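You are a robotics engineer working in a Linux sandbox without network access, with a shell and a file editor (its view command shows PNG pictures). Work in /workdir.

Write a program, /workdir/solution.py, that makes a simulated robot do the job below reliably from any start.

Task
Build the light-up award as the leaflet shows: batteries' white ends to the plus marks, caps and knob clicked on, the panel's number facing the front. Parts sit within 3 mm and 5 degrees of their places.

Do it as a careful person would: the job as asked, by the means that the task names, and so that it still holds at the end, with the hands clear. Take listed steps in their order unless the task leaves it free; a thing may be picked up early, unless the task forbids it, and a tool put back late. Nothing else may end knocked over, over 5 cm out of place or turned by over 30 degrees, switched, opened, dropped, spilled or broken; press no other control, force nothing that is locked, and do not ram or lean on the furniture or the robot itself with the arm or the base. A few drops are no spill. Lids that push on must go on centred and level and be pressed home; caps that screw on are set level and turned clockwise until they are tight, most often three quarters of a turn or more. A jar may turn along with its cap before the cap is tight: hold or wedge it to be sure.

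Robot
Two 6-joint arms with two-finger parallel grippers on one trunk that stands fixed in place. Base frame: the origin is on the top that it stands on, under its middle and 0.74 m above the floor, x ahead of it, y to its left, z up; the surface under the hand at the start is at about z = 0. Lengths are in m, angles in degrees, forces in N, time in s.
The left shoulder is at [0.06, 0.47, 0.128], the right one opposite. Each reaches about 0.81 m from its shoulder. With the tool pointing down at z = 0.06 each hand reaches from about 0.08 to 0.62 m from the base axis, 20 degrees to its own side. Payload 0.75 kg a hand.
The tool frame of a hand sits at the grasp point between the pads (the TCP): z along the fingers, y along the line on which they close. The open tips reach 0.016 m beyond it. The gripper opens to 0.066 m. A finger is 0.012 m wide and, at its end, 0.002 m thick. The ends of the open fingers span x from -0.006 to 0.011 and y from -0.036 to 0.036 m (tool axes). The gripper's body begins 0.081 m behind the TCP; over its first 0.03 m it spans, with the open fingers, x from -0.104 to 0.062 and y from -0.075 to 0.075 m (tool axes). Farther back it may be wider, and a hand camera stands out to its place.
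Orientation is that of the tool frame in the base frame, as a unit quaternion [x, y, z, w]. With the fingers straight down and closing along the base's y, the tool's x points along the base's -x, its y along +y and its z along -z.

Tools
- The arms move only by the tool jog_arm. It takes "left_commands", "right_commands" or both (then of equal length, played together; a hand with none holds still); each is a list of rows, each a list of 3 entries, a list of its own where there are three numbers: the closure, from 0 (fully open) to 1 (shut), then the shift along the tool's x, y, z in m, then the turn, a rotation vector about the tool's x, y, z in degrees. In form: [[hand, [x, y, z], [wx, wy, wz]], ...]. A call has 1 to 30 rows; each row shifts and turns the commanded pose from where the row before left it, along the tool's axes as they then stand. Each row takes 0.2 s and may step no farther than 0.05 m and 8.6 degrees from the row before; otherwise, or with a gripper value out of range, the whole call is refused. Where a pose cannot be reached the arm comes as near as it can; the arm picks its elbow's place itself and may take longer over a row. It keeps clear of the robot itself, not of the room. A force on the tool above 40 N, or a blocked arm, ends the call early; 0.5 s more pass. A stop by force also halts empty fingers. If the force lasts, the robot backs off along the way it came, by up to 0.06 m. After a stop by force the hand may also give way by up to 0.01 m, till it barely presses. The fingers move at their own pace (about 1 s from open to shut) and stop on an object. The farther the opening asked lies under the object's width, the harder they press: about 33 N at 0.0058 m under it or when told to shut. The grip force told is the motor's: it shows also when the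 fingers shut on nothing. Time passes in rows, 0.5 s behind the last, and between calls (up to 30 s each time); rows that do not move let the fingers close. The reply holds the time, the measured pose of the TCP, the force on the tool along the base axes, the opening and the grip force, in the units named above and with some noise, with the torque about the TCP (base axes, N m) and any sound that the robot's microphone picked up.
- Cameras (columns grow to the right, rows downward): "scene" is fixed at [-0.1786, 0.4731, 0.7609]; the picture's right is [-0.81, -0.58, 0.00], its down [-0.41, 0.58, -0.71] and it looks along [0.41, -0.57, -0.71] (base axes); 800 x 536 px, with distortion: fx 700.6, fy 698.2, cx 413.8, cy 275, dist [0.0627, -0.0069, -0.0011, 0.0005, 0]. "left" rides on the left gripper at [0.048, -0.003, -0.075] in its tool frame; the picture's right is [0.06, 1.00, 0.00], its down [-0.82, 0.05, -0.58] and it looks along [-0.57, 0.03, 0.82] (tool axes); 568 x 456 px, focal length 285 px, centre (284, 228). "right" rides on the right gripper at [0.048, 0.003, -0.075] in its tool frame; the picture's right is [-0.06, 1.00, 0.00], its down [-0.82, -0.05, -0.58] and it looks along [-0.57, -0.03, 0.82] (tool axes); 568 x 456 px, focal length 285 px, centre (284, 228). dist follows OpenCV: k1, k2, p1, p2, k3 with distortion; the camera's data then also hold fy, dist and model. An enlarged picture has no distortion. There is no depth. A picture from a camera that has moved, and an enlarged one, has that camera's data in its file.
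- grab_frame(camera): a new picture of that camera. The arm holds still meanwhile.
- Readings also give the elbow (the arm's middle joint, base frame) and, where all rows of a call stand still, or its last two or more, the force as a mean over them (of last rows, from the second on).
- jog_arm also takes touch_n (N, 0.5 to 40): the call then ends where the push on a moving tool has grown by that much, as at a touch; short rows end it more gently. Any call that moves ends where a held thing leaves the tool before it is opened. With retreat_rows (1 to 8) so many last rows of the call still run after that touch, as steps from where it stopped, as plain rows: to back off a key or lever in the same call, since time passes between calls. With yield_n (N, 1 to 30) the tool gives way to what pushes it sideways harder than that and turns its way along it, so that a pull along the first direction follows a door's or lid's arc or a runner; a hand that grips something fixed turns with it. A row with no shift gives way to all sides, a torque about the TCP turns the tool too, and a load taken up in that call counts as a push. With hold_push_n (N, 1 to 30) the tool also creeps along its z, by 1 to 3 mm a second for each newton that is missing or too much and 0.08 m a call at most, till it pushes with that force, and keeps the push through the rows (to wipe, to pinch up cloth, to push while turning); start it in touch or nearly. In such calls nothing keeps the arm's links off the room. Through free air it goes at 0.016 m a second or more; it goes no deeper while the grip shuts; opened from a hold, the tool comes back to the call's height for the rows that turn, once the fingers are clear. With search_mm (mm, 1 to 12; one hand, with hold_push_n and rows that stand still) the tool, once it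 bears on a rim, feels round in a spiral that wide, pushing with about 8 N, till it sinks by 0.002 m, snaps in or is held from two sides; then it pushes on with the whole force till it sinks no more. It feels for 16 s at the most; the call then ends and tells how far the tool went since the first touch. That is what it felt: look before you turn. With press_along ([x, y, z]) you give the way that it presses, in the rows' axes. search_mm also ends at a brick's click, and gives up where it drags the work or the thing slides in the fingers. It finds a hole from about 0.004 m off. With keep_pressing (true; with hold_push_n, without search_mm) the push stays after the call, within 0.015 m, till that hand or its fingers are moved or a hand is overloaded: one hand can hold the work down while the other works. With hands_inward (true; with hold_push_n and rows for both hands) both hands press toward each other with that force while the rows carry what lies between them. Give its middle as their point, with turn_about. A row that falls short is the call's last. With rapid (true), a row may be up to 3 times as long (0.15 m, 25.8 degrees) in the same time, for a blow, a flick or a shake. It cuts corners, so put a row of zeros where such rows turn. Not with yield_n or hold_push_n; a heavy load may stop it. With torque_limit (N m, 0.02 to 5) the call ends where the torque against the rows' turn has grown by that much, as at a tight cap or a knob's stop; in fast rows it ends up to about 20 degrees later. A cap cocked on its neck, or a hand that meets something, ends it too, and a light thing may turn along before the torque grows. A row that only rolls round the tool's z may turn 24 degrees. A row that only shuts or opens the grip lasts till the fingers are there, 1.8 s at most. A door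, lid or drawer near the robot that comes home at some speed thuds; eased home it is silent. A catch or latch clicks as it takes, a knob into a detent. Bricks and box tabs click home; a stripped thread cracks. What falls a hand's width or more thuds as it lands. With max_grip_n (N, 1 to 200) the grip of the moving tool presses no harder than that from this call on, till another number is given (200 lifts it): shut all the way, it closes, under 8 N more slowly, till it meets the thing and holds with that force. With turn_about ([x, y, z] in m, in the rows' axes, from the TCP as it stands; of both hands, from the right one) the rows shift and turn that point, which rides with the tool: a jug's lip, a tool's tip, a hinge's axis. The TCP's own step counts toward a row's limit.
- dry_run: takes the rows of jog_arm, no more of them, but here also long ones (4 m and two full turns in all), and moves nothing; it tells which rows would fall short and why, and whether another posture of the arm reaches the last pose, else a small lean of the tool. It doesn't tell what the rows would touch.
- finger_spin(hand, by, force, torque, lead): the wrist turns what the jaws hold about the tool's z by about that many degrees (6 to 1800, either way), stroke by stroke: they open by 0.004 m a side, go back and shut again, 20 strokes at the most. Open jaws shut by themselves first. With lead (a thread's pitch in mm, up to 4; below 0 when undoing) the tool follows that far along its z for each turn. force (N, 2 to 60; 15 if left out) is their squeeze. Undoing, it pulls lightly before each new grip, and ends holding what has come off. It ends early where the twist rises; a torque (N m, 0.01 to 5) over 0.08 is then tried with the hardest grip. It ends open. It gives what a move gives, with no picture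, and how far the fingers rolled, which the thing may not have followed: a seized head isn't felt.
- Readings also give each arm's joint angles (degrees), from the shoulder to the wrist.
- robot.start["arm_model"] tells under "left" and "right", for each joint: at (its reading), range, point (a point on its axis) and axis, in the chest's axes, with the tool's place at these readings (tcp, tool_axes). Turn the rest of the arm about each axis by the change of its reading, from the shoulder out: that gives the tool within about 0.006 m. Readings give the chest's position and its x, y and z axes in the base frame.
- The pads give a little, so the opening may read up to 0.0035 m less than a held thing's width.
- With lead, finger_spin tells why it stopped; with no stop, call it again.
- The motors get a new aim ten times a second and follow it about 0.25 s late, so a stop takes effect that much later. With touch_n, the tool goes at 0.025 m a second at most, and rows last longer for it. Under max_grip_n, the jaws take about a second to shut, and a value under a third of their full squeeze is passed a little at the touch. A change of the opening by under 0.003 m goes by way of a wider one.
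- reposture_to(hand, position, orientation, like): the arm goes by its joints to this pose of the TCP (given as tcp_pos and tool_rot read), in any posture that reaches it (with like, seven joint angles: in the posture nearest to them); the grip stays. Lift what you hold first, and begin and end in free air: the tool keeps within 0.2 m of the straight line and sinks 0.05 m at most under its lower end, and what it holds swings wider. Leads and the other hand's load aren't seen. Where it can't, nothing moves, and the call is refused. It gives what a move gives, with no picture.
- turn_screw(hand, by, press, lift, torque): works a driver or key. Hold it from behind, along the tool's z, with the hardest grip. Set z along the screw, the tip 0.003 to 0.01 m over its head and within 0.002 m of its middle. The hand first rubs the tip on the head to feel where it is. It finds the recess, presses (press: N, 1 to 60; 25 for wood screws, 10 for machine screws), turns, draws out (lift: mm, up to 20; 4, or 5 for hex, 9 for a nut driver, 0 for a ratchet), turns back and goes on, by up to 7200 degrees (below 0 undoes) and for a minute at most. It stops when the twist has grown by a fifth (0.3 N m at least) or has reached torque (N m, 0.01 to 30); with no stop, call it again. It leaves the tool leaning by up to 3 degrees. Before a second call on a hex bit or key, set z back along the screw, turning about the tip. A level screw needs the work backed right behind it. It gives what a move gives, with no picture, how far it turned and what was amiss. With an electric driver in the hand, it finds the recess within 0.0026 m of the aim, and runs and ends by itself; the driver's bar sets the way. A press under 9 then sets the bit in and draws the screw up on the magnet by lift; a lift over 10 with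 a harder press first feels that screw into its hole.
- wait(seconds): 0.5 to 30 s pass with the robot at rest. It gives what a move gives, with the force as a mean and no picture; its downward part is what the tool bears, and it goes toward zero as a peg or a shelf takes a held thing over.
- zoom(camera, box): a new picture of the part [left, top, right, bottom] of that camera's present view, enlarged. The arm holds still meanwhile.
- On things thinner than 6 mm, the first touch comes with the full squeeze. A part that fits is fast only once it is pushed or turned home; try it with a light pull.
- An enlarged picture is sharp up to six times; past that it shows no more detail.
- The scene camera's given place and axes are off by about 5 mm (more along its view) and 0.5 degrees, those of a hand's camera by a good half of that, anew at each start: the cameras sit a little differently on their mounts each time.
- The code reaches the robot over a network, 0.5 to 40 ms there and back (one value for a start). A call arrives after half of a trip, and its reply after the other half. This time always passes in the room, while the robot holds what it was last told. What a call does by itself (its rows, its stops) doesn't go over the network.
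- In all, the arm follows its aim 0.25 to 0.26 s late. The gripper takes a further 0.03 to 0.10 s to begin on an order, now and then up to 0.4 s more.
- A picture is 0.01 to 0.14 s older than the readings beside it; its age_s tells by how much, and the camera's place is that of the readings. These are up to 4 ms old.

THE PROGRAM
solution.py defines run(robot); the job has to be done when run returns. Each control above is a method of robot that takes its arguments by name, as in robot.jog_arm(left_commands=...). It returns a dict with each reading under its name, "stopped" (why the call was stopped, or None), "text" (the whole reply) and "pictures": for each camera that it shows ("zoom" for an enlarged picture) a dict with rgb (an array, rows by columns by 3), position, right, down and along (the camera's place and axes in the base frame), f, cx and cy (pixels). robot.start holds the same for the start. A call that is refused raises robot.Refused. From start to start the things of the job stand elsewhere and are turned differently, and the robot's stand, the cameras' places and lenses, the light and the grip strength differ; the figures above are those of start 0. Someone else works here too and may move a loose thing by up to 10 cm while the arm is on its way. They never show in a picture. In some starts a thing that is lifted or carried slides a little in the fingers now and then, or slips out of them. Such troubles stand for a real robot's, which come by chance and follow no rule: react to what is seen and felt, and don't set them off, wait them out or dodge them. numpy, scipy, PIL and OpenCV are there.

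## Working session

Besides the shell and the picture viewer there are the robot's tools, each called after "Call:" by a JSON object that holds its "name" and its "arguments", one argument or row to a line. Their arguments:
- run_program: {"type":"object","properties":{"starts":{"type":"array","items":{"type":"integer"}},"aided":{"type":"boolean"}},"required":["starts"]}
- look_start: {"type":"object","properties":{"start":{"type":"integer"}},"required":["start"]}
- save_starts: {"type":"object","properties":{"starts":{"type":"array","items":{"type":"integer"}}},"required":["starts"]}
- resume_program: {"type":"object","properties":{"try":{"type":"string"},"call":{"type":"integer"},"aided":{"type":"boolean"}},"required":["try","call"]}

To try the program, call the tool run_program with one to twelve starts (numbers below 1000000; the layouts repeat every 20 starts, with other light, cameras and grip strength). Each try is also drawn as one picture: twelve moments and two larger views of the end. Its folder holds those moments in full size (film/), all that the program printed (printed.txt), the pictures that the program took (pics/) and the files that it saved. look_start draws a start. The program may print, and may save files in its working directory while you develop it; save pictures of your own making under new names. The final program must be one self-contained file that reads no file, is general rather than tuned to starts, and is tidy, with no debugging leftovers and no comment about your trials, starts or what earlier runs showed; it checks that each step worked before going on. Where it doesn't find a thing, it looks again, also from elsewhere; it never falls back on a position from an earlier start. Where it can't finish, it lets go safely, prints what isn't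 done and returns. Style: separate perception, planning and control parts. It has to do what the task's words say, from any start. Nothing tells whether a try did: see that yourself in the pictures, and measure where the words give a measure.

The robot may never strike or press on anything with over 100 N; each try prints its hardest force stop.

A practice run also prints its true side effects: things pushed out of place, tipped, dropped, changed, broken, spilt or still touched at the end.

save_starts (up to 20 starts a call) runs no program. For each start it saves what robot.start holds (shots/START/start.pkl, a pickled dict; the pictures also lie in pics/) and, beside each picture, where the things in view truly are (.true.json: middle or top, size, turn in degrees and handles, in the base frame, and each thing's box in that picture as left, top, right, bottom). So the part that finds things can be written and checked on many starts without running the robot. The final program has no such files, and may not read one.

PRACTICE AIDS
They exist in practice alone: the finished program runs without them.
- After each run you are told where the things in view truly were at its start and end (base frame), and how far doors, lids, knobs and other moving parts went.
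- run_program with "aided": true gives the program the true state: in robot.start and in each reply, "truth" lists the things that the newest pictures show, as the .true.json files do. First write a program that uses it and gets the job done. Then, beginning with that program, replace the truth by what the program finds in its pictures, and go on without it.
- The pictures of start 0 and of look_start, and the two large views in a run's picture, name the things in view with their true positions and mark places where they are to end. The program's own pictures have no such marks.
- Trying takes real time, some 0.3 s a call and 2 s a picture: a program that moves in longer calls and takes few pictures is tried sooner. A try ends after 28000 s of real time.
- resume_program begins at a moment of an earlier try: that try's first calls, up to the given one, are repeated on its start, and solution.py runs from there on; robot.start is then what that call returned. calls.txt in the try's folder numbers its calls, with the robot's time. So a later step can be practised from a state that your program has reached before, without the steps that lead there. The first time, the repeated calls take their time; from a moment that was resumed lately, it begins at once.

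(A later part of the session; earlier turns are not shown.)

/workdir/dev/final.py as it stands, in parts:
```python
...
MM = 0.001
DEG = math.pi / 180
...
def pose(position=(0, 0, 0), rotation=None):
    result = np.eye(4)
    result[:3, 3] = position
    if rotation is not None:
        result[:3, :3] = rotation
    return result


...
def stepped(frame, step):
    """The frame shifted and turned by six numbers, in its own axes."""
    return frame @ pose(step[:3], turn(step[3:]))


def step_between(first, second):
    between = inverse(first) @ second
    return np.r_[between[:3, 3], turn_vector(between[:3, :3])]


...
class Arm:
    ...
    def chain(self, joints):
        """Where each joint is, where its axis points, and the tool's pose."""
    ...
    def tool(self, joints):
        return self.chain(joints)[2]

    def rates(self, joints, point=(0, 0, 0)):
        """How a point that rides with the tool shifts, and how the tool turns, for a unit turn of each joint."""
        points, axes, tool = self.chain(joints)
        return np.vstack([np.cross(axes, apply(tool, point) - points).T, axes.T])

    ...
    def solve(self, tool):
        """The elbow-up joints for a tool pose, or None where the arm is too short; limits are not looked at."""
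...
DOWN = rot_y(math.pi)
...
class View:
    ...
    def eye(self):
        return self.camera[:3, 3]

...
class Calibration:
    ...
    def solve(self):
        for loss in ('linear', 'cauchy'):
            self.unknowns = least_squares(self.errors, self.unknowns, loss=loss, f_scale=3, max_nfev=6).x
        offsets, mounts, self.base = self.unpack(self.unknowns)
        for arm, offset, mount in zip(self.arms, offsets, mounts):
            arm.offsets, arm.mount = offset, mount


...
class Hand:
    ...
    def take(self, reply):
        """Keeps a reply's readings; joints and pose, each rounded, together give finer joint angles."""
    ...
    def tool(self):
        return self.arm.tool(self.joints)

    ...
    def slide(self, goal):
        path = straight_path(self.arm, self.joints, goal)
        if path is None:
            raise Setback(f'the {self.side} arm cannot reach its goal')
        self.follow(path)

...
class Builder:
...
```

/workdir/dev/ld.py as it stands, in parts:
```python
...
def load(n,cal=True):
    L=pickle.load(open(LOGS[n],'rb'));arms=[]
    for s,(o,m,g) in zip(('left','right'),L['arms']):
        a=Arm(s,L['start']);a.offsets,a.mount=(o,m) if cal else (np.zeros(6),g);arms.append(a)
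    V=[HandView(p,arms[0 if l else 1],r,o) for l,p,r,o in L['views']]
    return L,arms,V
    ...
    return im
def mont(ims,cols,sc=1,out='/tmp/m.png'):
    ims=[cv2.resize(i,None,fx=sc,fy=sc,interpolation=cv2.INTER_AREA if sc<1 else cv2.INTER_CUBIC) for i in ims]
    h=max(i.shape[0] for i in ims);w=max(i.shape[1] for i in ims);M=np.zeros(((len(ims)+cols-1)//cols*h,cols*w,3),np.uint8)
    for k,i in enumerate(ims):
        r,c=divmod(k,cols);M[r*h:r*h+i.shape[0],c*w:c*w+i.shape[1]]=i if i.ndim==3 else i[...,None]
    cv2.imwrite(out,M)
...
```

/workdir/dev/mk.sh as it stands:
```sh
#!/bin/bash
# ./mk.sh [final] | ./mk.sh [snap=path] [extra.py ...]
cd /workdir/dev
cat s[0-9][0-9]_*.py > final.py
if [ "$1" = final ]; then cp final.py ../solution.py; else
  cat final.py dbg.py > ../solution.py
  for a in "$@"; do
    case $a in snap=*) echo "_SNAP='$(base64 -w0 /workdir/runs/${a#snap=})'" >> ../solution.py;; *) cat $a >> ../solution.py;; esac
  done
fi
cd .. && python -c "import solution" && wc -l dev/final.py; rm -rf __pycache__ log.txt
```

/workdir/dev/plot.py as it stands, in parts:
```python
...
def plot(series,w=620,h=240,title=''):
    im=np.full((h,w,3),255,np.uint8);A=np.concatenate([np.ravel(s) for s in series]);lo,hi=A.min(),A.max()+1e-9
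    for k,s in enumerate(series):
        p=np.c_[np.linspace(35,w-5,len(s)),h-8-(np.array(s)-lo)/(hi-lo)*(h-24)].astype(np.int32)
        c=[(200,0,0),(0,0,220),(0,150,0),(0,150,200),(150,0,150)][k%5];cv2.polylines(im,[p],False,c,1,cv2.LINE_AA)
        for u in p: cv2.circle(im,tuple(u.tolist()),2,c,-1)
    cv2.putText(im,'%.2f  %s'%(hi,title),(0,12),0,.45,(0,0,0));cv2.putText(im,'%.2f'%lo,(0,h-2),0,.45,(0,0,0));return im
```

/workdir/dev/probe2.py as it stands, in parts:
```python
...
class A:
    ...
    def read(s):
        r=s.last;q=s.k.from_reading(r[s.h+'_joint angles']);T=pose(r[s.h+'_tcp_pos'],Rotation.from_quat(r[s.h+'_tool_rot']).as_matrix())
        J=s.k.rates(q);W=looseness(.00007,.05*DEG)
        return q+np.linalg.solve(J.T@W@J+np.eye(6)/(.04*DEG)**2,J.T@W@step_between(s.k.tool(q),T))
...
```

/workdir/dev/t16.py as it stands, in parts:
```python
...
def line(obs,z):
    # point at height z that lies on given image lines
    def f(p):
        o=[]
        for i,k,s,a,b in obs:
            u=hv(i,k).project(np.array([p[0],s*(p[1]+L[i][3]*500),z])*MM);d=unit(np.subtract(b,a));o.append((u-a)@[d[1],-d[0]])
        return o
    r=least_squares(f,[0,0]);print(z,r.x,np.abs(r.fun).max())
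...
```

Call:
{"name": "run_program", "arguments": {
  "starts": [103]
}}

```text
start 103: the program ran to its end; ended at 128 s after 77 calls; force stops 0; side effects: none; picture: runs/018_start103/film.png
truly, at the start (base frame, m): led bar middle [0.365, 0.065, 0.023], turned 83.0 degrees; slotted cover middle [0.338, -0.319, 0.033], turned 30.0 degrees; engraved panel middle [0.392, 0.25, 0.082], turned -90.0 degrees; teal battery middle [0.134, -0.048, 0.022], turned -6.0 degrees; teal battery middle [0.175, 0.259, 0.022], turned 68.0 degrees; dome cap middle [0.174, -0.09, 0.022], turned 68.0 degrees; dome cap middle [0.192, -0.24, 0.022], turned -90.0 degrees; dimmer knob middle [0.192, -0.31, 0.023], turned -90.0 degrees; light base middle [0.257, 0.0, 0.038], turned -90.0 degrees; light kit board middle [0.277, 0.0, 0.019], turned -90.0 degrees; light-up award leaflet middle [0.558, 0.0, 0.133], turned -90.0 degrees
truly, at the end (base frame, m): led bar middle [0.365, 0.065, 0.023], turned 83.0 degrees; slotted cover middle [0.338, -0.319, 0.033], turned 30.0 degrees; engraved panel middle [0.392, 0.25, 0.082], turned -90.0 degrees; teal battery middle [0.134, -0.048, 0.022], turned -6.0 degrees; teal battery middle [0.175, 0.259, 0.022], turned 68.0 degrees; dome cap middle [0.174, -0.09, 0.022], turned 68.0 degrees; dome cap middle [0.192, -0.24, 0.022], turned -90.0 degrees; dimmer knob middle [0.192, -0.31, 0.023], turned -90.0 degrees; light base middle [0.257, 0.0, 0.038], turned -90.0 degrees; light kit board middle [0.277, 0.0, 0.019], turned -90.0 degrees; light-up award leaflet middle [0.558, 0.0, 0.133], turned -90.0 degrees
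```

```bash
cd /workdir/dev; cat > t51.py <<'EOF'
exec(open('/workdir/dev/ld.py').read())
o=pickle.load(open('/workdir/runs/018_start103/id.pkl','rb'));D=np.pi/180
l=[x for x in o if x[1]=='left'];r=[x for x in o if x[1]=='right']
for x,y in zip(l,r):
    if x[0][-1] not in 'LR': print('%7s'%x[0],x[2],(x[4]-l[0][4])/D,(step_between(l[0][5],x[5])/np.r_[[MM]*3,[D]*3]).round(1),'|',(y[4]-r[0][4])/D,(step_between(r[0][5],y[5])/np.r_[[MM]*3,[D]*3]).round(1))
EOF
python t51.py
```

```text
 settle 8.6 [0. 0. 0. 0. 0. 0.] [0. 0. 0. 0. 0. 0.] | [0. 0. 0. 0. 0. 0.] [0. 0. 0. 0. 0. 0.]
 settle 17.1 [ 0.   -0.01 -0.01  0.    0.    0.  ] [ 0.   0.  -0.1  0.  -0.  -0. ] | [-0.01 -0.05  0.12 -0.   -0.1  -0.  ] [-0.1 -0.   0.2 -0.  -0.   0. ]
   zero 21.5 [ 0.   -0.01 -0.01  0.    0.    0.  ] [ 0.   0.  -0.1  0.  -0.  -0. ] | [-0.01 -0.05  0.12 -0.   -0.1  -0.07] [-0.1 -0.   0.2 -0.  -0.  -0.1]
   zero 25.9 [-0.02 -0.    0.    0.02  0.   -0.01] [ 0. -0. -0. -0. -0.  0.] | [-0.03 -0.05  0.11  0.02 -0.11 -0.07] [-0.2 -0.   0.1 -0.1 -0.  -0. ]
   zero 30.4 [-0.03  0.03 -0.03  0.06  0.05 -0.01] [ 0.  -0.  -0.  -0.1  0.   0. ] | [-0.03 -0.05  0.11  0.02 -0.11 -0.07] [-0.2 -0.   0.1 -0.1 -0.  -0. ]
   zero 34.8 [-0.05  0.04 -0.05  0.1   0.08 -0.02] [ 0.1  0.   0.  -0.1  0.   0. ] | [-0.04 -0.08  0.14  0.04 -0.16 -0.07] [-0.2  0.  -0.  -0.1 -0.  -0. ]
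   zero 39.2 [-0.05  0.04 -0.05  0.1   0.08 -0.02] [ 0.1  0.   0.  -0.1  0.   0. ] | [-0.04 -0.08  0.14  0.04 -0.16 -0.07] [-0.2  0.  -0.  -0.1 -0.  -0. ]
   tiny 43.6 [-0.05  0.05 -0.04  0.1   0.08 -0.02] [ 0.1  0.   0.1 -0.1  0.1  0. ] | [-0.02 -0.09  0.13 -0.02 -0.15 -0.07] [-0.2 -0.  -0.1 -0.1 -0.1 -0. ]
   tiny 48.0 [-0.05  0.05 -0.04  0.1   0.08 -0.02] [ 0.1  0.   0.1 -0.1  0.1  0. ] | [-0.02 -0.09  0.13 -0.02 -0.15 -0.07] [-0.2 -0.  -0.1 -0.1 -0.1 -0. ]
   tiny 52.5 [-0.05  0.05 -0.04  0.1   0.08 -0.02] [ 0.1  0.   0.1 -0.1  0.1  0. ] | [-0.02 -0.1   0.13 -0.02 -0.15 -0.07] [-0.2 -0.  -0.2 -0.1 -0.1 -0. ]
   tiny 56.9 [-0.05  0.07 -0.06  0.1   0.1  -0.02] [ 0.  -0.   0.1 -0.1  0.1  0. ] | [-0.02 -0.1   0.13 -0.02 -0.15 -0.07] [-0.2 -0.  -0.2 -0.1 -0.1 -0. ]
   tiny 61.3 [-0.05  0.07 -0.06  0.1   0.1  -0.02] [ 0.  -0.   0.1 -0.1  0.1  0. ] | [-0.02 -0.1   0.12 -0.02 -0.15 -0.07] [-0.2 -0.  -0.3 -0.1 -0.1 -0. ]
    z.2 65.7 [-0.05  0.07 -0.    0.1   0.04 -0.02] [-0.  -0.   0.4 -0.1  0.1  0. ] | [-0.02 -0.11  0.12 -0.02 -0.15 -0.07] [-0.2 -0.  -0.4 -0.1 -0.1 -0. ]
    z.2 70.2 [-0.05  0.08  0.    0.1   0.03 -0.02] [-0.  -0.   0.5 -0.1  0.1  0. ] | [ 0.01 -0.14  0.22 -0.03 -0.19 -0.06] [-0.  -0.  -0.1 -0.1 -0.1 -0.1]
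    z.2 74.6 [-0.05  0.06  0.12  0.09 -0.03 -0.02] [ 0.2  0.   1.  -0.1  0.1  0. ] | [ 0.01 -0.16  0.31 -0.01 -0.24 -0.06] [ 0.1 -0.   0.2 -0.1 -0.1 -0.1]
    z.2 79.0 [-0.04  0.06  0.13  0.09 -0.03 -0.01] [ 0.2  0.1  1.  -0.1  0.1  0. ] | [ 0.03 -0.16  0.34 -0.01 -0.29 -0.05] [ 0.2  0.1  0.3 -0.1 -0.1 -0.1]
    z.2 83.4 [-0.04  0.02  0.15  0.1  -0.11 -0.02] [ 0.   0.1  0.9 -0.1  0.   0. ] | [ 0.04 -0.17  0.35 -0.01 -0.28 -0.05] [ 0.3  0.1  0.3 -0.1 -0.1 -0.1]
 roll.1 87.8 [-0.03  0.02  0.15  0.08 -0.11 -0.01] [ 0.   0.1  0.9 -0.1  0.   0. ] | [ 0.04 -0.17  0.35 -0.01 -0.28 -0.04] [ 0.3  0.1  0.3 -0.1 -0.  -0.1]
 roll.1 92.3 [-0.03  0.02  0.15  0.08 -0.11 -0.01] [ 0.   0.1  0.9 -0.1  0.   0. ] | [ 0.05 -0.19  0.39 -0.   -0.32 -0.04] [ 0.4  0.2  0.3 -0.1 -0.1 -0.1]
 roll.1 96.7 [-0.01  0.04  0.18  0.08 -0.12 -0.  ] [ 0.   0.2  1.2 -0.1  0.1  0. ] | [ 0.05 -0.19  0.39 -0.   -0.32 -0.04] [ 0.4  0.2  0.3 -0.1 -0.1 -0.1]
 roll.1 101.1 [ 0.03  0.03  0.23 -0.08 -0.13  0.39] [0.3 0.  1.4 0.  0.2 0.4] | [ 0.02 -0.1  -0.49 -0.01  0.34  0.22] [ 0.3 -0.4 -3.3 -0.2 -0.1  0.2]
 roll.1 105.5 [ 0.05  0.05  0.18 -0.07 -0.09  0.39] [0.1 0.1 1.2 0.  0.1 0.4] | [ 0.01 -0.09 -0.58 -0.05  0.43  0.21] [ 0.2 -0.5 -3.7 -0.2 -0.2  0.2]
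     x1 110.0 [ 0.09  0.03  0.24 -0.14 -0.09  0.41] [0.3 0.2 1.4 0.1 0.2 0.3] | [ 0.05 -0.06 -0.53 -0.    0.45  0.34] [ 0.7 -0.4 -3.1 -0.1 -0.1  0.3]
     x1 114.4 [ 0.04  0.    0.33 -0.13 -0.11  0.39] [ 0.7 -0.   1.7  0.1  0.3  0.4] | [ 0.18 -0.06 -0.4  -0.04  0.38  0.45] [ 1.6  0.1 -2.5 -0.  -0.1  0.3]
     x1 118.8 [-0.02 -0.02  0.46 -0.11 -0.07  0.41] [ 1.4 -0.1  2.3  0.   0.4  0.4] | [ 0.27 -0.09  0.68 -0.1  -0.03  0.53] [ 2.5 -0.3  2.6  0.5  0.2  0.3]
     x1 123.2 [-0.03 -0.14  0.82 -0.15 -0.15  0.36] [ 2.5  0.   3.3 -0.   0.5  0.4] | [ 0.38 -0.13  0.74 -0.1  -0.09  0.64] [3.2 0.1 2.6 0.5 0.1 0.3]
     x1 127.7 [-0.03 -0.19  1.04 -0.19 -0.19  0.41] [ 3.2  0.1  4.2 -0.   0.7  0.4] | [ 0.5  -0.13  0.71 -0.16 -0.12  0.74] [4.  0.7 2.4 0.5 0.1 0.3]
```

```bash
cd /workdir/dev; cat > t51.py <<'EOF'
exec(open('/workdir/dev/ld.py').read())
o=pickle.load(open('/workdir/runs/017_start103/id.pkl','rb'));D=np.pi/180
L,arms,V=load(103,False)
for side,a in zip(('left','right'),arms):
    r=[x for x in o if x[1]==side];q0=r[11][4];c0=r[11][3]
    U=np.array([(x[3]-c0-x[4]+q0)/D for x in r]);J=[a.rates(x[4]) for x in r]
    Tf=np.array([-j[:3].T@x[5] for j,x in zip(J,r)]);Tm=np.array([-j[3:].T@x[6] for j,x in zip(J,r)])
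    print(side,q0/D)
    for k in range(11,60,4): print(r[k][0],'u',U[k],'F',r[k][5],'M',r[k][6],'Tf',Tf[k],'Tm',Tm[k])
EOF
python t51.py | cut -c1-200
```

```text
left [-58.15  11.48  81.4    0.71  87.61 -58.03]
settle u [0. 0. 0. 0. 0. 0.] F [-0.14  0.27  0.05] M [0.02 0.   0.03] Tf [-0.01  0.04 -0.05 -0.   -0.06 -0.  ] Tm [-0.03 -0.02 -0.02 -0.01 -0.02  0.03]
0.3 u [ 0.01 -0.23 -0.07 -0.04  0.05  0.05] F [ 0.5  -0.93  0.35] M [ 0.12 -0.04  0.01] Tf [ 0.03  0.07  0.33  0.01  0.21 -0.  ] Tm [-0.01 -0.08 -0.08 -0.1  -0.08  0.01]
-0.3 u [-0.03  0.23 -0.04  0.06  0.04 -0.05] F [-0.32  0.48  0.32] M [-0.05  0.04 -0.01] Tf [ 0.01  0.17 -0.03  0.   -0.12  0.  ] Tm [ 0.01  0.02  0.02  0.06  0.02 -0.01]
0.5 u [ 0.11 -0.42  0.16 -0.   -0.24  0.29] F [ 0.14 -0.19 -1.09] M [-0.09 -0.04  0.02] Tf [-0.01 -0.47 -0.27 -0.    0.05  0.  ] Tm [-0.02  0.1   0.1   0.01  0.1   0.02]
-0.5 u [ 0.14  0.33  0.08 -0.01 -0.14  0.13] F [-0.4   0.98  0.61] M [0.05 0.04 0.  ] Tf [-0.07  0.32 -0.04 -0.04 -0.21  0.  ] Tm [ 0.   -0.06 -0.06  0.01 -0.06 -0.  ]
0.7 u [ 0.   -0.56  0.38  0.04 -0.53  0.03] F [ 0.95 -1.69 -0.11] M [ 0.01  0.02 -0.03] Tf [ 0.04 -0.18  0.38  0.02  0.39 -0.  ] Tm [ 0.03 -0.02 -0.02  0.01 -0.02 -0.03]
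-0.7 u [ 0.    0.3   0.29  0.08 -0.33  0.24] F [-1.82  3.27 -0.97] M [-0.06 -0.01 -0.02] Tf [-0.08 -0.14 -1.08 -0.03 -0.74  0.  ] Tm [ 0.02  0.06  0.06  0.02  0.06 -0.02]
0.9 u [ 0.08  0.42  0.22  0.18 -0.3  -0.03] F [-1.9   3.21 -0.84] M [-0.04 -0.03  0.01] Tf [-0.03 -0.1  -1.04 -0.01 -0.74  0.  ] Tm [-0.01  0.05  0.05 -0.    0.05  0.01]
-0.9 u [ 0.13 -0.65  0.03 -0.09 -0.05  0.18] F [ 2.14 -3.42  0.59] M [0.09 0.03 0.  ] Tf [-0.01 -0.03  1.03 -0.01  0.8   0.  ] Tm [ 0.   -0.09 -0.09 -0.02 -0.09 -0.  ]
1.1 u [ 0.13 -0.88  0.34  0.08 -0.19 -0.  ] F [ 1.47 -2.53 -0.47] M [-0.09  0.   -0.02] Tf [ 0.03 -0.4   0.48  0.01  0.59  0.  ] Tm [ 0.02  0.08  0.08  0.05  0.08 -0.02]
-1.1 u [ 0.1   0.34 -0.03  0.03 -0.13  0.17] F [-1.07  1.97 -0.07] M [ 0.09  0.01 -0.02] Tf [-0.05  0.12 -0.5  -0.02 -0.45 -0.  ] Tm [ 0.02 -0.08 -0.08 -0.04 -0.08 -0.02]
1.3 u [0.08 0.51 0.03 0.12 0.04 0.24] F [-1.43  2.27 -0.12] M [-0.12 -0.06 -0.02] Tf [ 0.02  0.11 -0.62  0.01 -0.53 -0.  ] Tm [ 0.02  0.13  0.13  0.01  0.13 -0.02]
-1.3 u [ 0.12 -0.84 -0.02 -0.04 -0.3   0.13] F [ 1.71 -2.92 -0.82] M [0.04 0.01 0.02] Tf [ 0.02 -0.56  0.49  0.01  0.68 -0.  ] Tm [-0.02 -0.04 -0.04 -0.01 -0.04  0.02]
right [ 25.66 -16.64 121.59   0.96  73.5   25.61]
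settle u [0. 0. 0. 0. 0. 0.] F [ 0.49  0.26 -0.15] M [-0.01 -0.01  0.01] Tf [-0.   -0.06  0.11 -0.    0.11 -0.  ] Tm [-0.01  0.    0.    0.02  0.    0.01]
0.3 u [-0.   -0.28  0.12  0.09 -0.13  0.07] F [ 0.31 -0.03 -0.64] M [0.   0.05 0.  ] Tf [ 0.04 -0.18 -0.12  0.03  0.05 -0.  ] Tm [ 0.   -0.05 -0.05 -0.02 -0.05 -0.  ]
-0.3 u [-0.04  0.32 -0.06  0.18  0.1  -0.07] F [0.04 0.17 0.49] M [-0.05  0.04  0.02] Tf [-0.04  0.13  0.18 -0.03  0.02  0.  ] Tm [-0.02 -0.06 -0.06  0.03 -0.06  0.02]
0.5 u [ 0.07 -0.4   0.04 -0.09  0.08  0.3 ] F [ 1.07  0.41 -1.04] M [ 0.11 -0.08  0.01] Tf [ 0.03 -0.31  0.    0.02  0.22 -0.  ] Tm [-0.01  0.12  0.12 -0.06  0.12  0.01]
-0.5 u [-0.06  0.37  0.14  0.17 -0.05 -0.14] F [-1.27 -0.84  0.93] M [0.01 0.09 0.01] Tf [ 0.05  0.29 -0.14  0.04 -0.3  -0.  ] Tm [-0.01 -0.08 -0.08 -0.04 -0.08  0.01]
0.7 u [ 0.15 -0.49  0.05 -0.14  0.1   0.3 ] F [ 2.43  1.5  -0.68] M [ 0.1  -0.08 -0.02] Tf [-0.07 -0.26  0.58 -0.06  0.56 -0.  ] Tm [ 0.02  0.12  0.12 -0.06  0.12 -0.02]
-0.7 u [ 0.1   0.55 -0.21  0.06  0.17  0.25] F [-1.81 -0.48  0.79] M [-0.08  0.06 -0.02] Tf [-0.1   0.26 -0.27 -0.07 -0.36 -0.  ] Tm [ 0.02 -0.09 -0.09  0.04 -0.09 -0.02]
0.9 u [-0.03  0.51 -0.03  0.19 -0.12 -0.08] F [-2.33 -0.78  0.21] M [-0.08  0.09 -0.01] Tf [-0.08  0.12 -0.61 -0.05 -0.49  0.  ] Tm [ 0.01 -0.12 -0.12  0.03 -0.12 -0.01]
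-0.9 u [ 0.12 -0.67  0.11 -0.13 -0.05  0.17] F [ 3.5   1.57 -0.81] M [ 0.05 -0.11  0.01] Tf [ 0.03 -0.32  0.82  0.01  0.76  0.  ] Tm [-0.01  0.12  0.12  0.    0.12  0.01]
1.1 u [ 0.22 -0.61  0.01 -0.04  0.14  0.16] F [ 3.53  1.72 -0.45] M [ 0.01 -0.08  0.  ] Tf [-0.   -0.23  0.95 -0.01  0.78  0.  ] Tm [0.   0.08 0.08 0.02 0.08 0.  ]
-1.1 u [ 0.07  0.67 -0.24 -0.03  0.05  0.35] F [-1.95 -0.7   0.76] M [-0.03  0.08 -0.03] Tf [-0.06  0.26 -0.35 -0.04 -0.41  0.  ] Tm [ 0.03 -0.09 -0.09 -0.01 -0.08 -0.03]
1.3 u [ 0.04  0.66 -0.11  0.25  0.29  0.16] F [-1.32 -0.5   0.72] M [ 0.01 -0.07  0.05] Tf [-0.03  0.22 -0.19 -0.02 -0.28  0.  ] Tm [-0.05  0.07  0.07  0.03  0.07  0.05]
-1.3 u [ 0.04 -0.33 -0.28 -0.    0.24 -0.2 ] F [ 2.27  0.94 -0.8 ] M [ 0.04  0.06 -0.04] Tf [ 0.03 -0.28  0.44  0.02  0.48 -0.  ] Tm [ 0.04 -0.04 -0.04 -0.07 -0.04 -0.04]
```

```bash
cd /workdir/dev; cat > e4.py <<'EOF'
def _id(b):
    out=[];R=b.crew.robot;H=b.crew.hands
    def rec(rep,tag):
        for h in H:
            h.take(rep);out.append((tag,h.side,rep['time'],h.command.copy(),h.reading.copy(),h.force,np.array(rep[h.side+'_ft_torque'])))
    Z=[0,[0,0,0],[0,0,0]]
    for h,p in zip(H,([.28,.08,.2],[.3,-.3,.15])): h.slide(pose(p,DOWN))
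    for k in range(2): rec(R.wait(seconds=10),'settle')
    for ax in range(6):
        for k in range(12):
            s=np.eye(6)[ax]*(.00015 if ax<3 else .08)*(1 if ax%2 else -1)
            rows=[[0,s[:3].tolist(),s[3:].tolist()],Z,Z,Z,Z]
            for h in H: h.command=h.arm.solve(stepped(h.arm.tool(h.command),np.r_[s[:3],s[3:]*DEG]))
            rec(R.jog_arm(left_commands=rows,right_commands=rows),ax)
    pickle.dump(out,open('id.pkl','wb'))
Builder.build=_id
EOF
./mk.sh e4.py
```

```text
1879 dev/final.py
```

Call:
{"name": "run_program", "arguments": {
  "starts": [103]
}}

```text
start 103: the program ran to its end; ended at 8 s after 2 calls; force stops 0; side effects: none; picture: runs/019_start103/film.png
truly, at the start (base frame, m): led bar middle [0.365, 0.065, 0.023], turned 83.0 degrees; slotted cover middle [0.338, -0.319, 0.033], turned 30.0 degrees; engraved panel middle [0.392, 0.25, 0.082], turned -90.0 degrees; teal battery middle [0.134, -0.048, 0.022], turned -6.0 degrees; teal battery middle [0.175, 0.259, 0.022], turned 68.0 degrees; dome cap middle [0.174, -0.09, 0.022], turned 68.0 degrees; dome cap middle [0.192, -0.24, 0.022], turned -90.0 degrees; dimmer knob middle [0.192, -0.31, 0.023], turned -90.0 degrees; light base middle [0.257, 0.0, 0.038], turned -90.0 degrees; light kit board middle [0.277, 0.0, 0.019], turned -90.0 degrees; light-up award leaflet middle [0.558, 0.0, 0.133], turned -90.0 degrees
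truly, at the end (base frame, m): led bar middle [0.365, 0.065, 0.023], turned 83.0 degrees; slotted cover middle [0.338, -0.319, 0.033], turned 30.0 degrees; engraved panel middle [0.392, 0.25, 0.082], turned -90.0 degrees; teal battery middle [0.134, -0.048, 0.022], turned -6.0 degrees; teal battery middle [0.175, 0.259, 0.022], turned 68.0 degrees; dome cap middle [0.174, -0.09, 0.022], turned 68.0 degrees; dome cap middle [0.192, -0.24, 0.022], turned -90.0 degrees; dimmer knob middle [0.192, -0.31, 0.023], turned -90.0 degrees; light base middle [0.257, 0.0, 0.038], turned -90.0 degrees; light kit board middle [0.277, 0.0, 0.019], turned -90.0 degrees; light-up award leaflet middle [0.558, 0.0, 0.133], turned -90.0 degrees
ne 1905, in w
    r=f(*a,**k)
  File "solution.py", line 1456, in follow
    self.send(commands)
    ~~~~~~~~~^^^^^^^^^^
  File "solution.py", line 1905, in w
    r=f(*a,**k)
  File "solution.py", line 1445, in send
    raise Setback(f'the {self.side} arm stopped: {trouble}')
<run_path>.Setback: the left arm stopped: row 2 (row 2: the arm would meet the other arm; short by 0.01 m and 0.0 degrees)
```

```bash
cd /workdir/dev; cat > t51.py <<'EOF'
exec(open('/workdir/dev/ld.py').read())
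import matplotlib;matplotlib.use('Agg');import matplotlib.pyplot as P
o=pickle.load(open('/workdir/runs/019_start103/id.pkl','rb'));D=np.pi/180
L,arms,V=load(103,False)
f,A=P.subplots(6,2,figsize=(18,14))
for c,(side,a) in enumerate(zip(('left','right'),arms)):
    r=[x for x in o if x[1]==side][1:];q0=r[0][4];c0=r[0][3]
    C=np.array([x[3]-c0 for x in r])/D;Q=np.array([x[4]-q0 for x in r])/D
    T=[]
    for x in r:
        p,ax,t=a.chain(x[4]);T.append(-np.cross(ax,p[3]-p)@x[5])
    T=np.array(T)
    for j in range(6):
        A[j,c].plot(C[:,j],'k');A[j,c].plot(Q[:,j],'b.-');A[j,c].grid()
        if j<3: A[j,c].plot(Q[:,j]+T[:,j]/100/D,'r.-')
        for k in range(7): A[j,c].axvline(12*k+.5,color='g',lw=.5)
P.tight_layout();P.savefig('/tmp/m.png',dpi=80)
EOF
python t51.py
```

```text
Traceback (most recent call last):
  File "/workdir/dev/t51.py", line 2, in <module>
    import matplotlib;matplotlib.use('Agg');import matplotlib.pyplot as P
    ^^^^^^^^^^^^^^^^^
ModuleNotFoundError: No module named 'matplotlib'
```

```bash
cd /workdir/dev; sed -i 's/for h,p in zip(H,(\[.28,.08,.2\],\[.3,-.3,.15\]))/for h,p in zip(H[::-1],([.3,-.3,.15],[.28,.05,.2]))/' e4.py; ./mk.sh e4.py; cat plot.py
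```

```text
1879 dev/final.py
import cv2,numpy as np
def plot(series,w=620,h=240,title=''):
    im=np.full((h,w,3),255,np.uint8);A=np.concatenate([np.ravel(s) for s in series]);lo,hi=A.min(),A.max()+1e-9
    for k,s in enumerate(series):
        p=np.c_[np.linspace(35,w-5,len(s)),h-8-(np.array(s)-lo)/(hi-lo)*(h-24)].astype(np.int32)
        c=[(200,0,0),(0,0,220),(0,150,0),(0,150,200),(150,0,150)][k%5];cv2.polylines(im,[p],False,c,1,cv2.LINE_AA)
        for u in p: cv2.circle(im,tuple(u.tolist()),2,c,-1)
    cv2.putText(im,'%.2f  %s'%(hi,title),(0,12),0,.45,(0,0,0));cv2.putText(im,'%.2f'%lo,(0,h-2),0,.45,(0,0,0));return im
```

Call:
{"name": "run_program", "arguments": {
  "starts": [103]
}}

```text
start 103: the program ran to its end; ended at 148 s after 78 calls; force stops 0; side effects: none; picture: runs/020_start103/film.png
truly, at the start (base frame, m): led bar middle [0.365, 0.065, 0.023], turned 83.0 degrees; slotted cover middle [0.338, -0.319, 0.033], turned 30.0 degrees; engraved panel middle [0.392, 0.25, 0.082], turned -90.0 degrees; teal battery middle [0.134, -0.048, 0.022], turned -6.0 degrees; teal battery middle [0.175, 0.259, 0.022], turned 68.0 degrees; dome cap middle [0.174, -0.09, 0.022], turned 68.0 degrees; dome cap middle [0.192, -0.24, 0.022], turned -90.0 degrees; dimmer knob middle [0.192, -0.31, 0.023], turned -90.0 degrees; light base middle [0.257, 0.0, 0.038], turned -90.0 degrees; light kit board middle [0.277, 0.0, 0.019], turned -90.0 degrees; light-up award leaflet middle [0.558, 0.0, 0.133], turned -90.0 degrees
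truly, at the end (base frame, m): led bar middle [0.365, 0.065, 0.023], turned 83.0 degrees; slotted cover middle [0.338, -0.319, 0.033], turned 30.0 degrees; engraved panel middle [0.392, 0.25, 0.082], turned -90.0 degrees; teal battery middle [0.134, -0.048, 0.022], turned -6.0 degrees; teal battery middle [0.175, 0.259, 0.022], turned 68.0 degrees; dome cap middle [0.174, -0.09, 0.022], turned 68.0 degrees; dome cap middle [0.192, -0.24, 0.022], turned -90.0 degrees; dimmer knob middle [0.192, -0.31, 0.023], turned -90.0 degrees; light base middle [0.257, 0.0, 0.038], turned -90.0 degrees; light kit board middle [0.277, 0.0, 0.019], turned -90.0 degrees; light-up award leaflet middle [0.558, 0.0, 0.133], turned -90.0 degrees
```

```bash
cd /workdir/dev; cat > t51.py <<'EOF'
exec(open('/workdir/dev/ld.py').read())
from plot import plot
o=pickle.load(open('/workdir/runs/020_start103/id.pkl','rb'));D=np.pi/180
L,arms,V=load(103,False);ims={}
for c,(side,a) in enumerate(zip(('left','right'),arms)):
    r=[x for x in o if x[1]==side][1:];q0=r[0][4];c0=r[0][3]
    C=np.array([x[3]-c0 for x in r])/D;Q=np.array([x[4]-q0 for x in r])/D
    T=[]
    for x in r:
        p,ax,t=a.chain(x[4]);T.append(-np.cross(ax,p[3]-p)@x[5])
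    T=np.array(T)
    for j in range(6):
        im=plot([C[:,j],Q[:,j]]+([Q[:,j]+T[:,j]/100/D] if j<3 else []),750,190,f'{side} j{j} blue cmd, red q, green implied')
        for k in range(7): x=int(35+710*12*k/72);cv2.line(im,(x,15),(x,190),(180,180,180))
        ims[2*j+c]=im
mont([ims[k] for k in range(12)],2)
EOF
python t51.py
```

```text
(no output)
```

View /tmp/m.png

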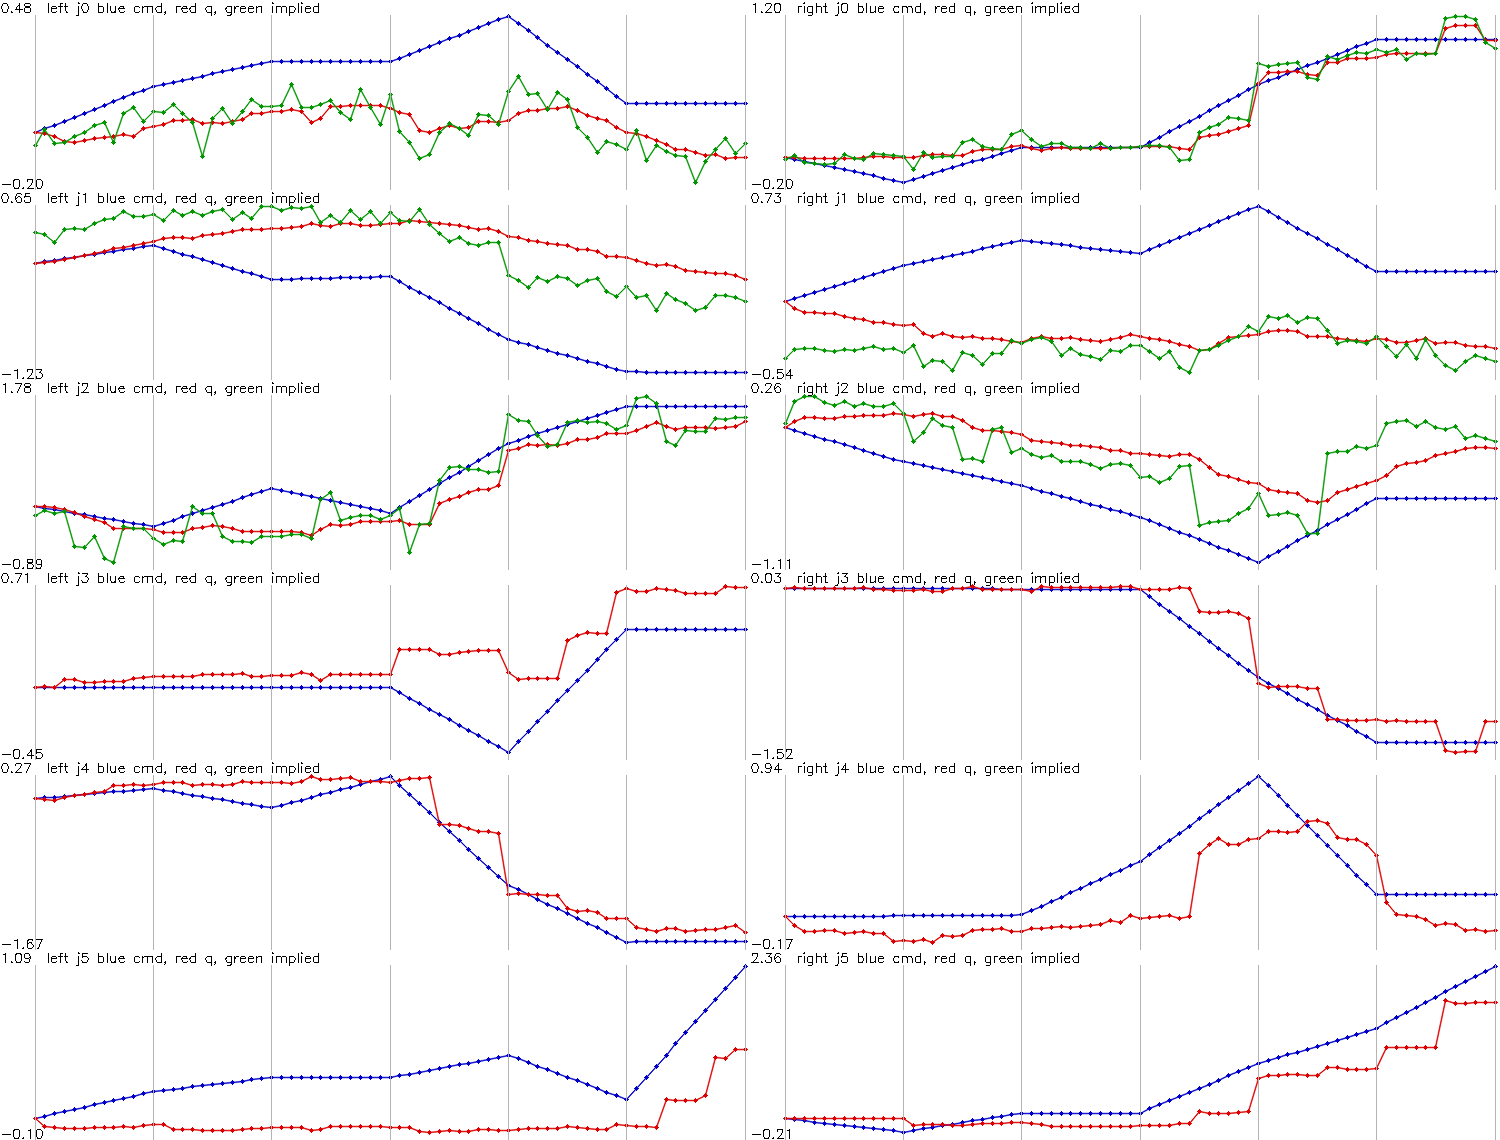

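```bash
cd /workdir/dev; cat > e4.py <<'EOF'
def _id(b):
    out=[];R=b.crew.robot;H=b.crew.hands
    def rec(rep,tag):
        for h in H:
            h.take(rep);out.append((tag,h.side,rep['time'],h.command.copy(),h.reading.copy(),h.force,np.array(rep[h.side+'_ft_torque'])))
    Z=[0,[0,0,0],[0,0,0]]
    for h,p in zip(H[::-1],([.3,-.3,.15],[.28,.05,.2])): h.slide(pose(p,DOWN))
    for k in range(2): rec(R.wait(seconds=10),'settle')
    mode=R.start['left_tcp_pos']==[0.3594, 0.2154, 0.2336]
    for ax in range(6):
        for k in range(12):
            s=np.eye(6)[ax]*(.00015 if ax<3 else .08)*(1 if ax%2 else -1)
            rows=[[0,s[:3].tolist(),s[3:].tolist()],Z,Z,Z,Z]
            for h in H: h.command=h.arm.solve(stepped(h.arm.tool(h.command),np.r_[s[:3],s[3:]*DEG]))
            rep=R.jog_arm(left_commands=rows,right_commands=rows,**(dict(yield_n=30) if mode else dict(torque_limit=5)));rec(rep,ax)
    L(rep['text'])
    pickle.dump(out,open('id.pkl','wb'))
Builder.build=_id
EOF
./mk.sh e4.py; sed -i "s#'/workdir/runs/020_start103/id.pkl'#sys.argv[1]#; 1i import sys" t51.py
```

```text
1879 dev/final.py
```

Call:
{"name": "run_program", "arguments": {
  "starts": [0]
}}

```text
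start 0: the program ran to its end; ended at 142 s after 76 calls; force stops 0; side effects: none; picture: runs/021_start0/film.png
truly, at the start (base frame, m): led bar middle [0.349, -0.019, 0.023], turned -111.0 degrees; slotted cover middle [0.308, -0.314, 0.033], turned 93.0 degrees; engraved panel middle [0.392, 0.25, 0.082], turned -90.0 degrees; teal battery middle [0.351, 0.218, 0.022], turned -109.0 degrees; teal battery middle [0.253, 0.266, 0.022], turned 111.0 degrees; dome cap middle [0.199, -0.165, 0.022], turned 152.0 degrees; dome cap middle [0.192, -0.24, 0.022], turned -90.0 degrees; dimmer knob middle [0.206, -0.292, 0.023], turned -56.0 degrees; light base middle [0.257, 0.0, 0.038], turned -90.0 degrees; light kit board middle [0.277, 0.0, 0.019], turned -90.0 degrees; light-up award leaflet middle [0.569, -0.022, 0.133], turned -92.0 degrees
truly, at the end (base frame, m): led bar middle [0.349, -0.019, 0.023], turned -111.0 degrees; slotted cover middle [0.308, -0.314, 0.033], turned 93.0 degrees; engraved panel middle [0.392, 0.25, 0.082], turned -90.0 degrees; teal battery middle [0.351, 0.218, 0.022], turned -109.0 degrees; teal battery middle [0.253, 0.266, 0.022], turned 111.0 degrees; dome cap middle [0.199, -0.165, 0.022], turned 152.0 degrees; dome cap middle [0.192, -0.24, 0.022], turned -90.0 degrees; dimmer knob middle [0.206, -0.292, 0.023], turned -56.0 degrees; light base middle [0.257, 0.0, 0.038], turned -90.0 degrees; light kit board middle [0.277, 0.0, 0.019], turned -90.0 degrees; light-up award leaflet middle [0.569, -0.022, 0.133], turned -92.0 degrees
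```

```bash
cd /workdir/dev; tail -25 ../runs/021_start0/log.txt | cut -c1-250; python t51.py ../runs/021_start0/id.pkl
```

```text
[2]     l follow [280.8  49.  199.7] b -5.5 w 66.1
[76] time: 141.7
left_tcp_pos: [0.282, 0.0478, 0.1916]
left_tool_rot: [0.004, 1.0, 0.003, 0.008]
left_force: [3.8, -5.8, 1.9]
left_mean force: [3.3, -5.75, 2.38]
left_ft_torque: [0.07, 0.07, 0.02]
left_width: 0.0661
left_gripper_force: 0.0
left_joint angles: [62.6, 24.2, 0.0, 63.1, -1.0, 92.7, 62.1]
left_elbow: [0.1409, 0.3131, 0.377]
right_tcp_pos: [0.3004, -0.2993, 0.157]
right_tool_rot: [0.006, 1.0, 0.003, 0.017]
right_force: [0.8, 1.0, 0.7]
right_mean force: [1.24, 0.63, 0.21]
right_ft_torque: [-0.01, 0.02, -0.01]
right_width: 0.0661
right_gripper_force: 0.1
right_joint angles: [36.0, -11.4, 0.0, 116.3, -1.0, 73.3, 37.0]
right_elbow: [0.0589, -0.4708, 0.434]
left joints allow a turn about the tool's z of: [230.0, -110.0]
right joints allow a turn about the tool's z of: [130.0, -210.0]
chest position: [-0.0001, -0.0002, 0.128]
chest axes: [[1.0, 0.0, 0.0], [0.0, 1.0, 0.0], [0.0, 0.0, 1.0]]
[76] END cpu 1
```

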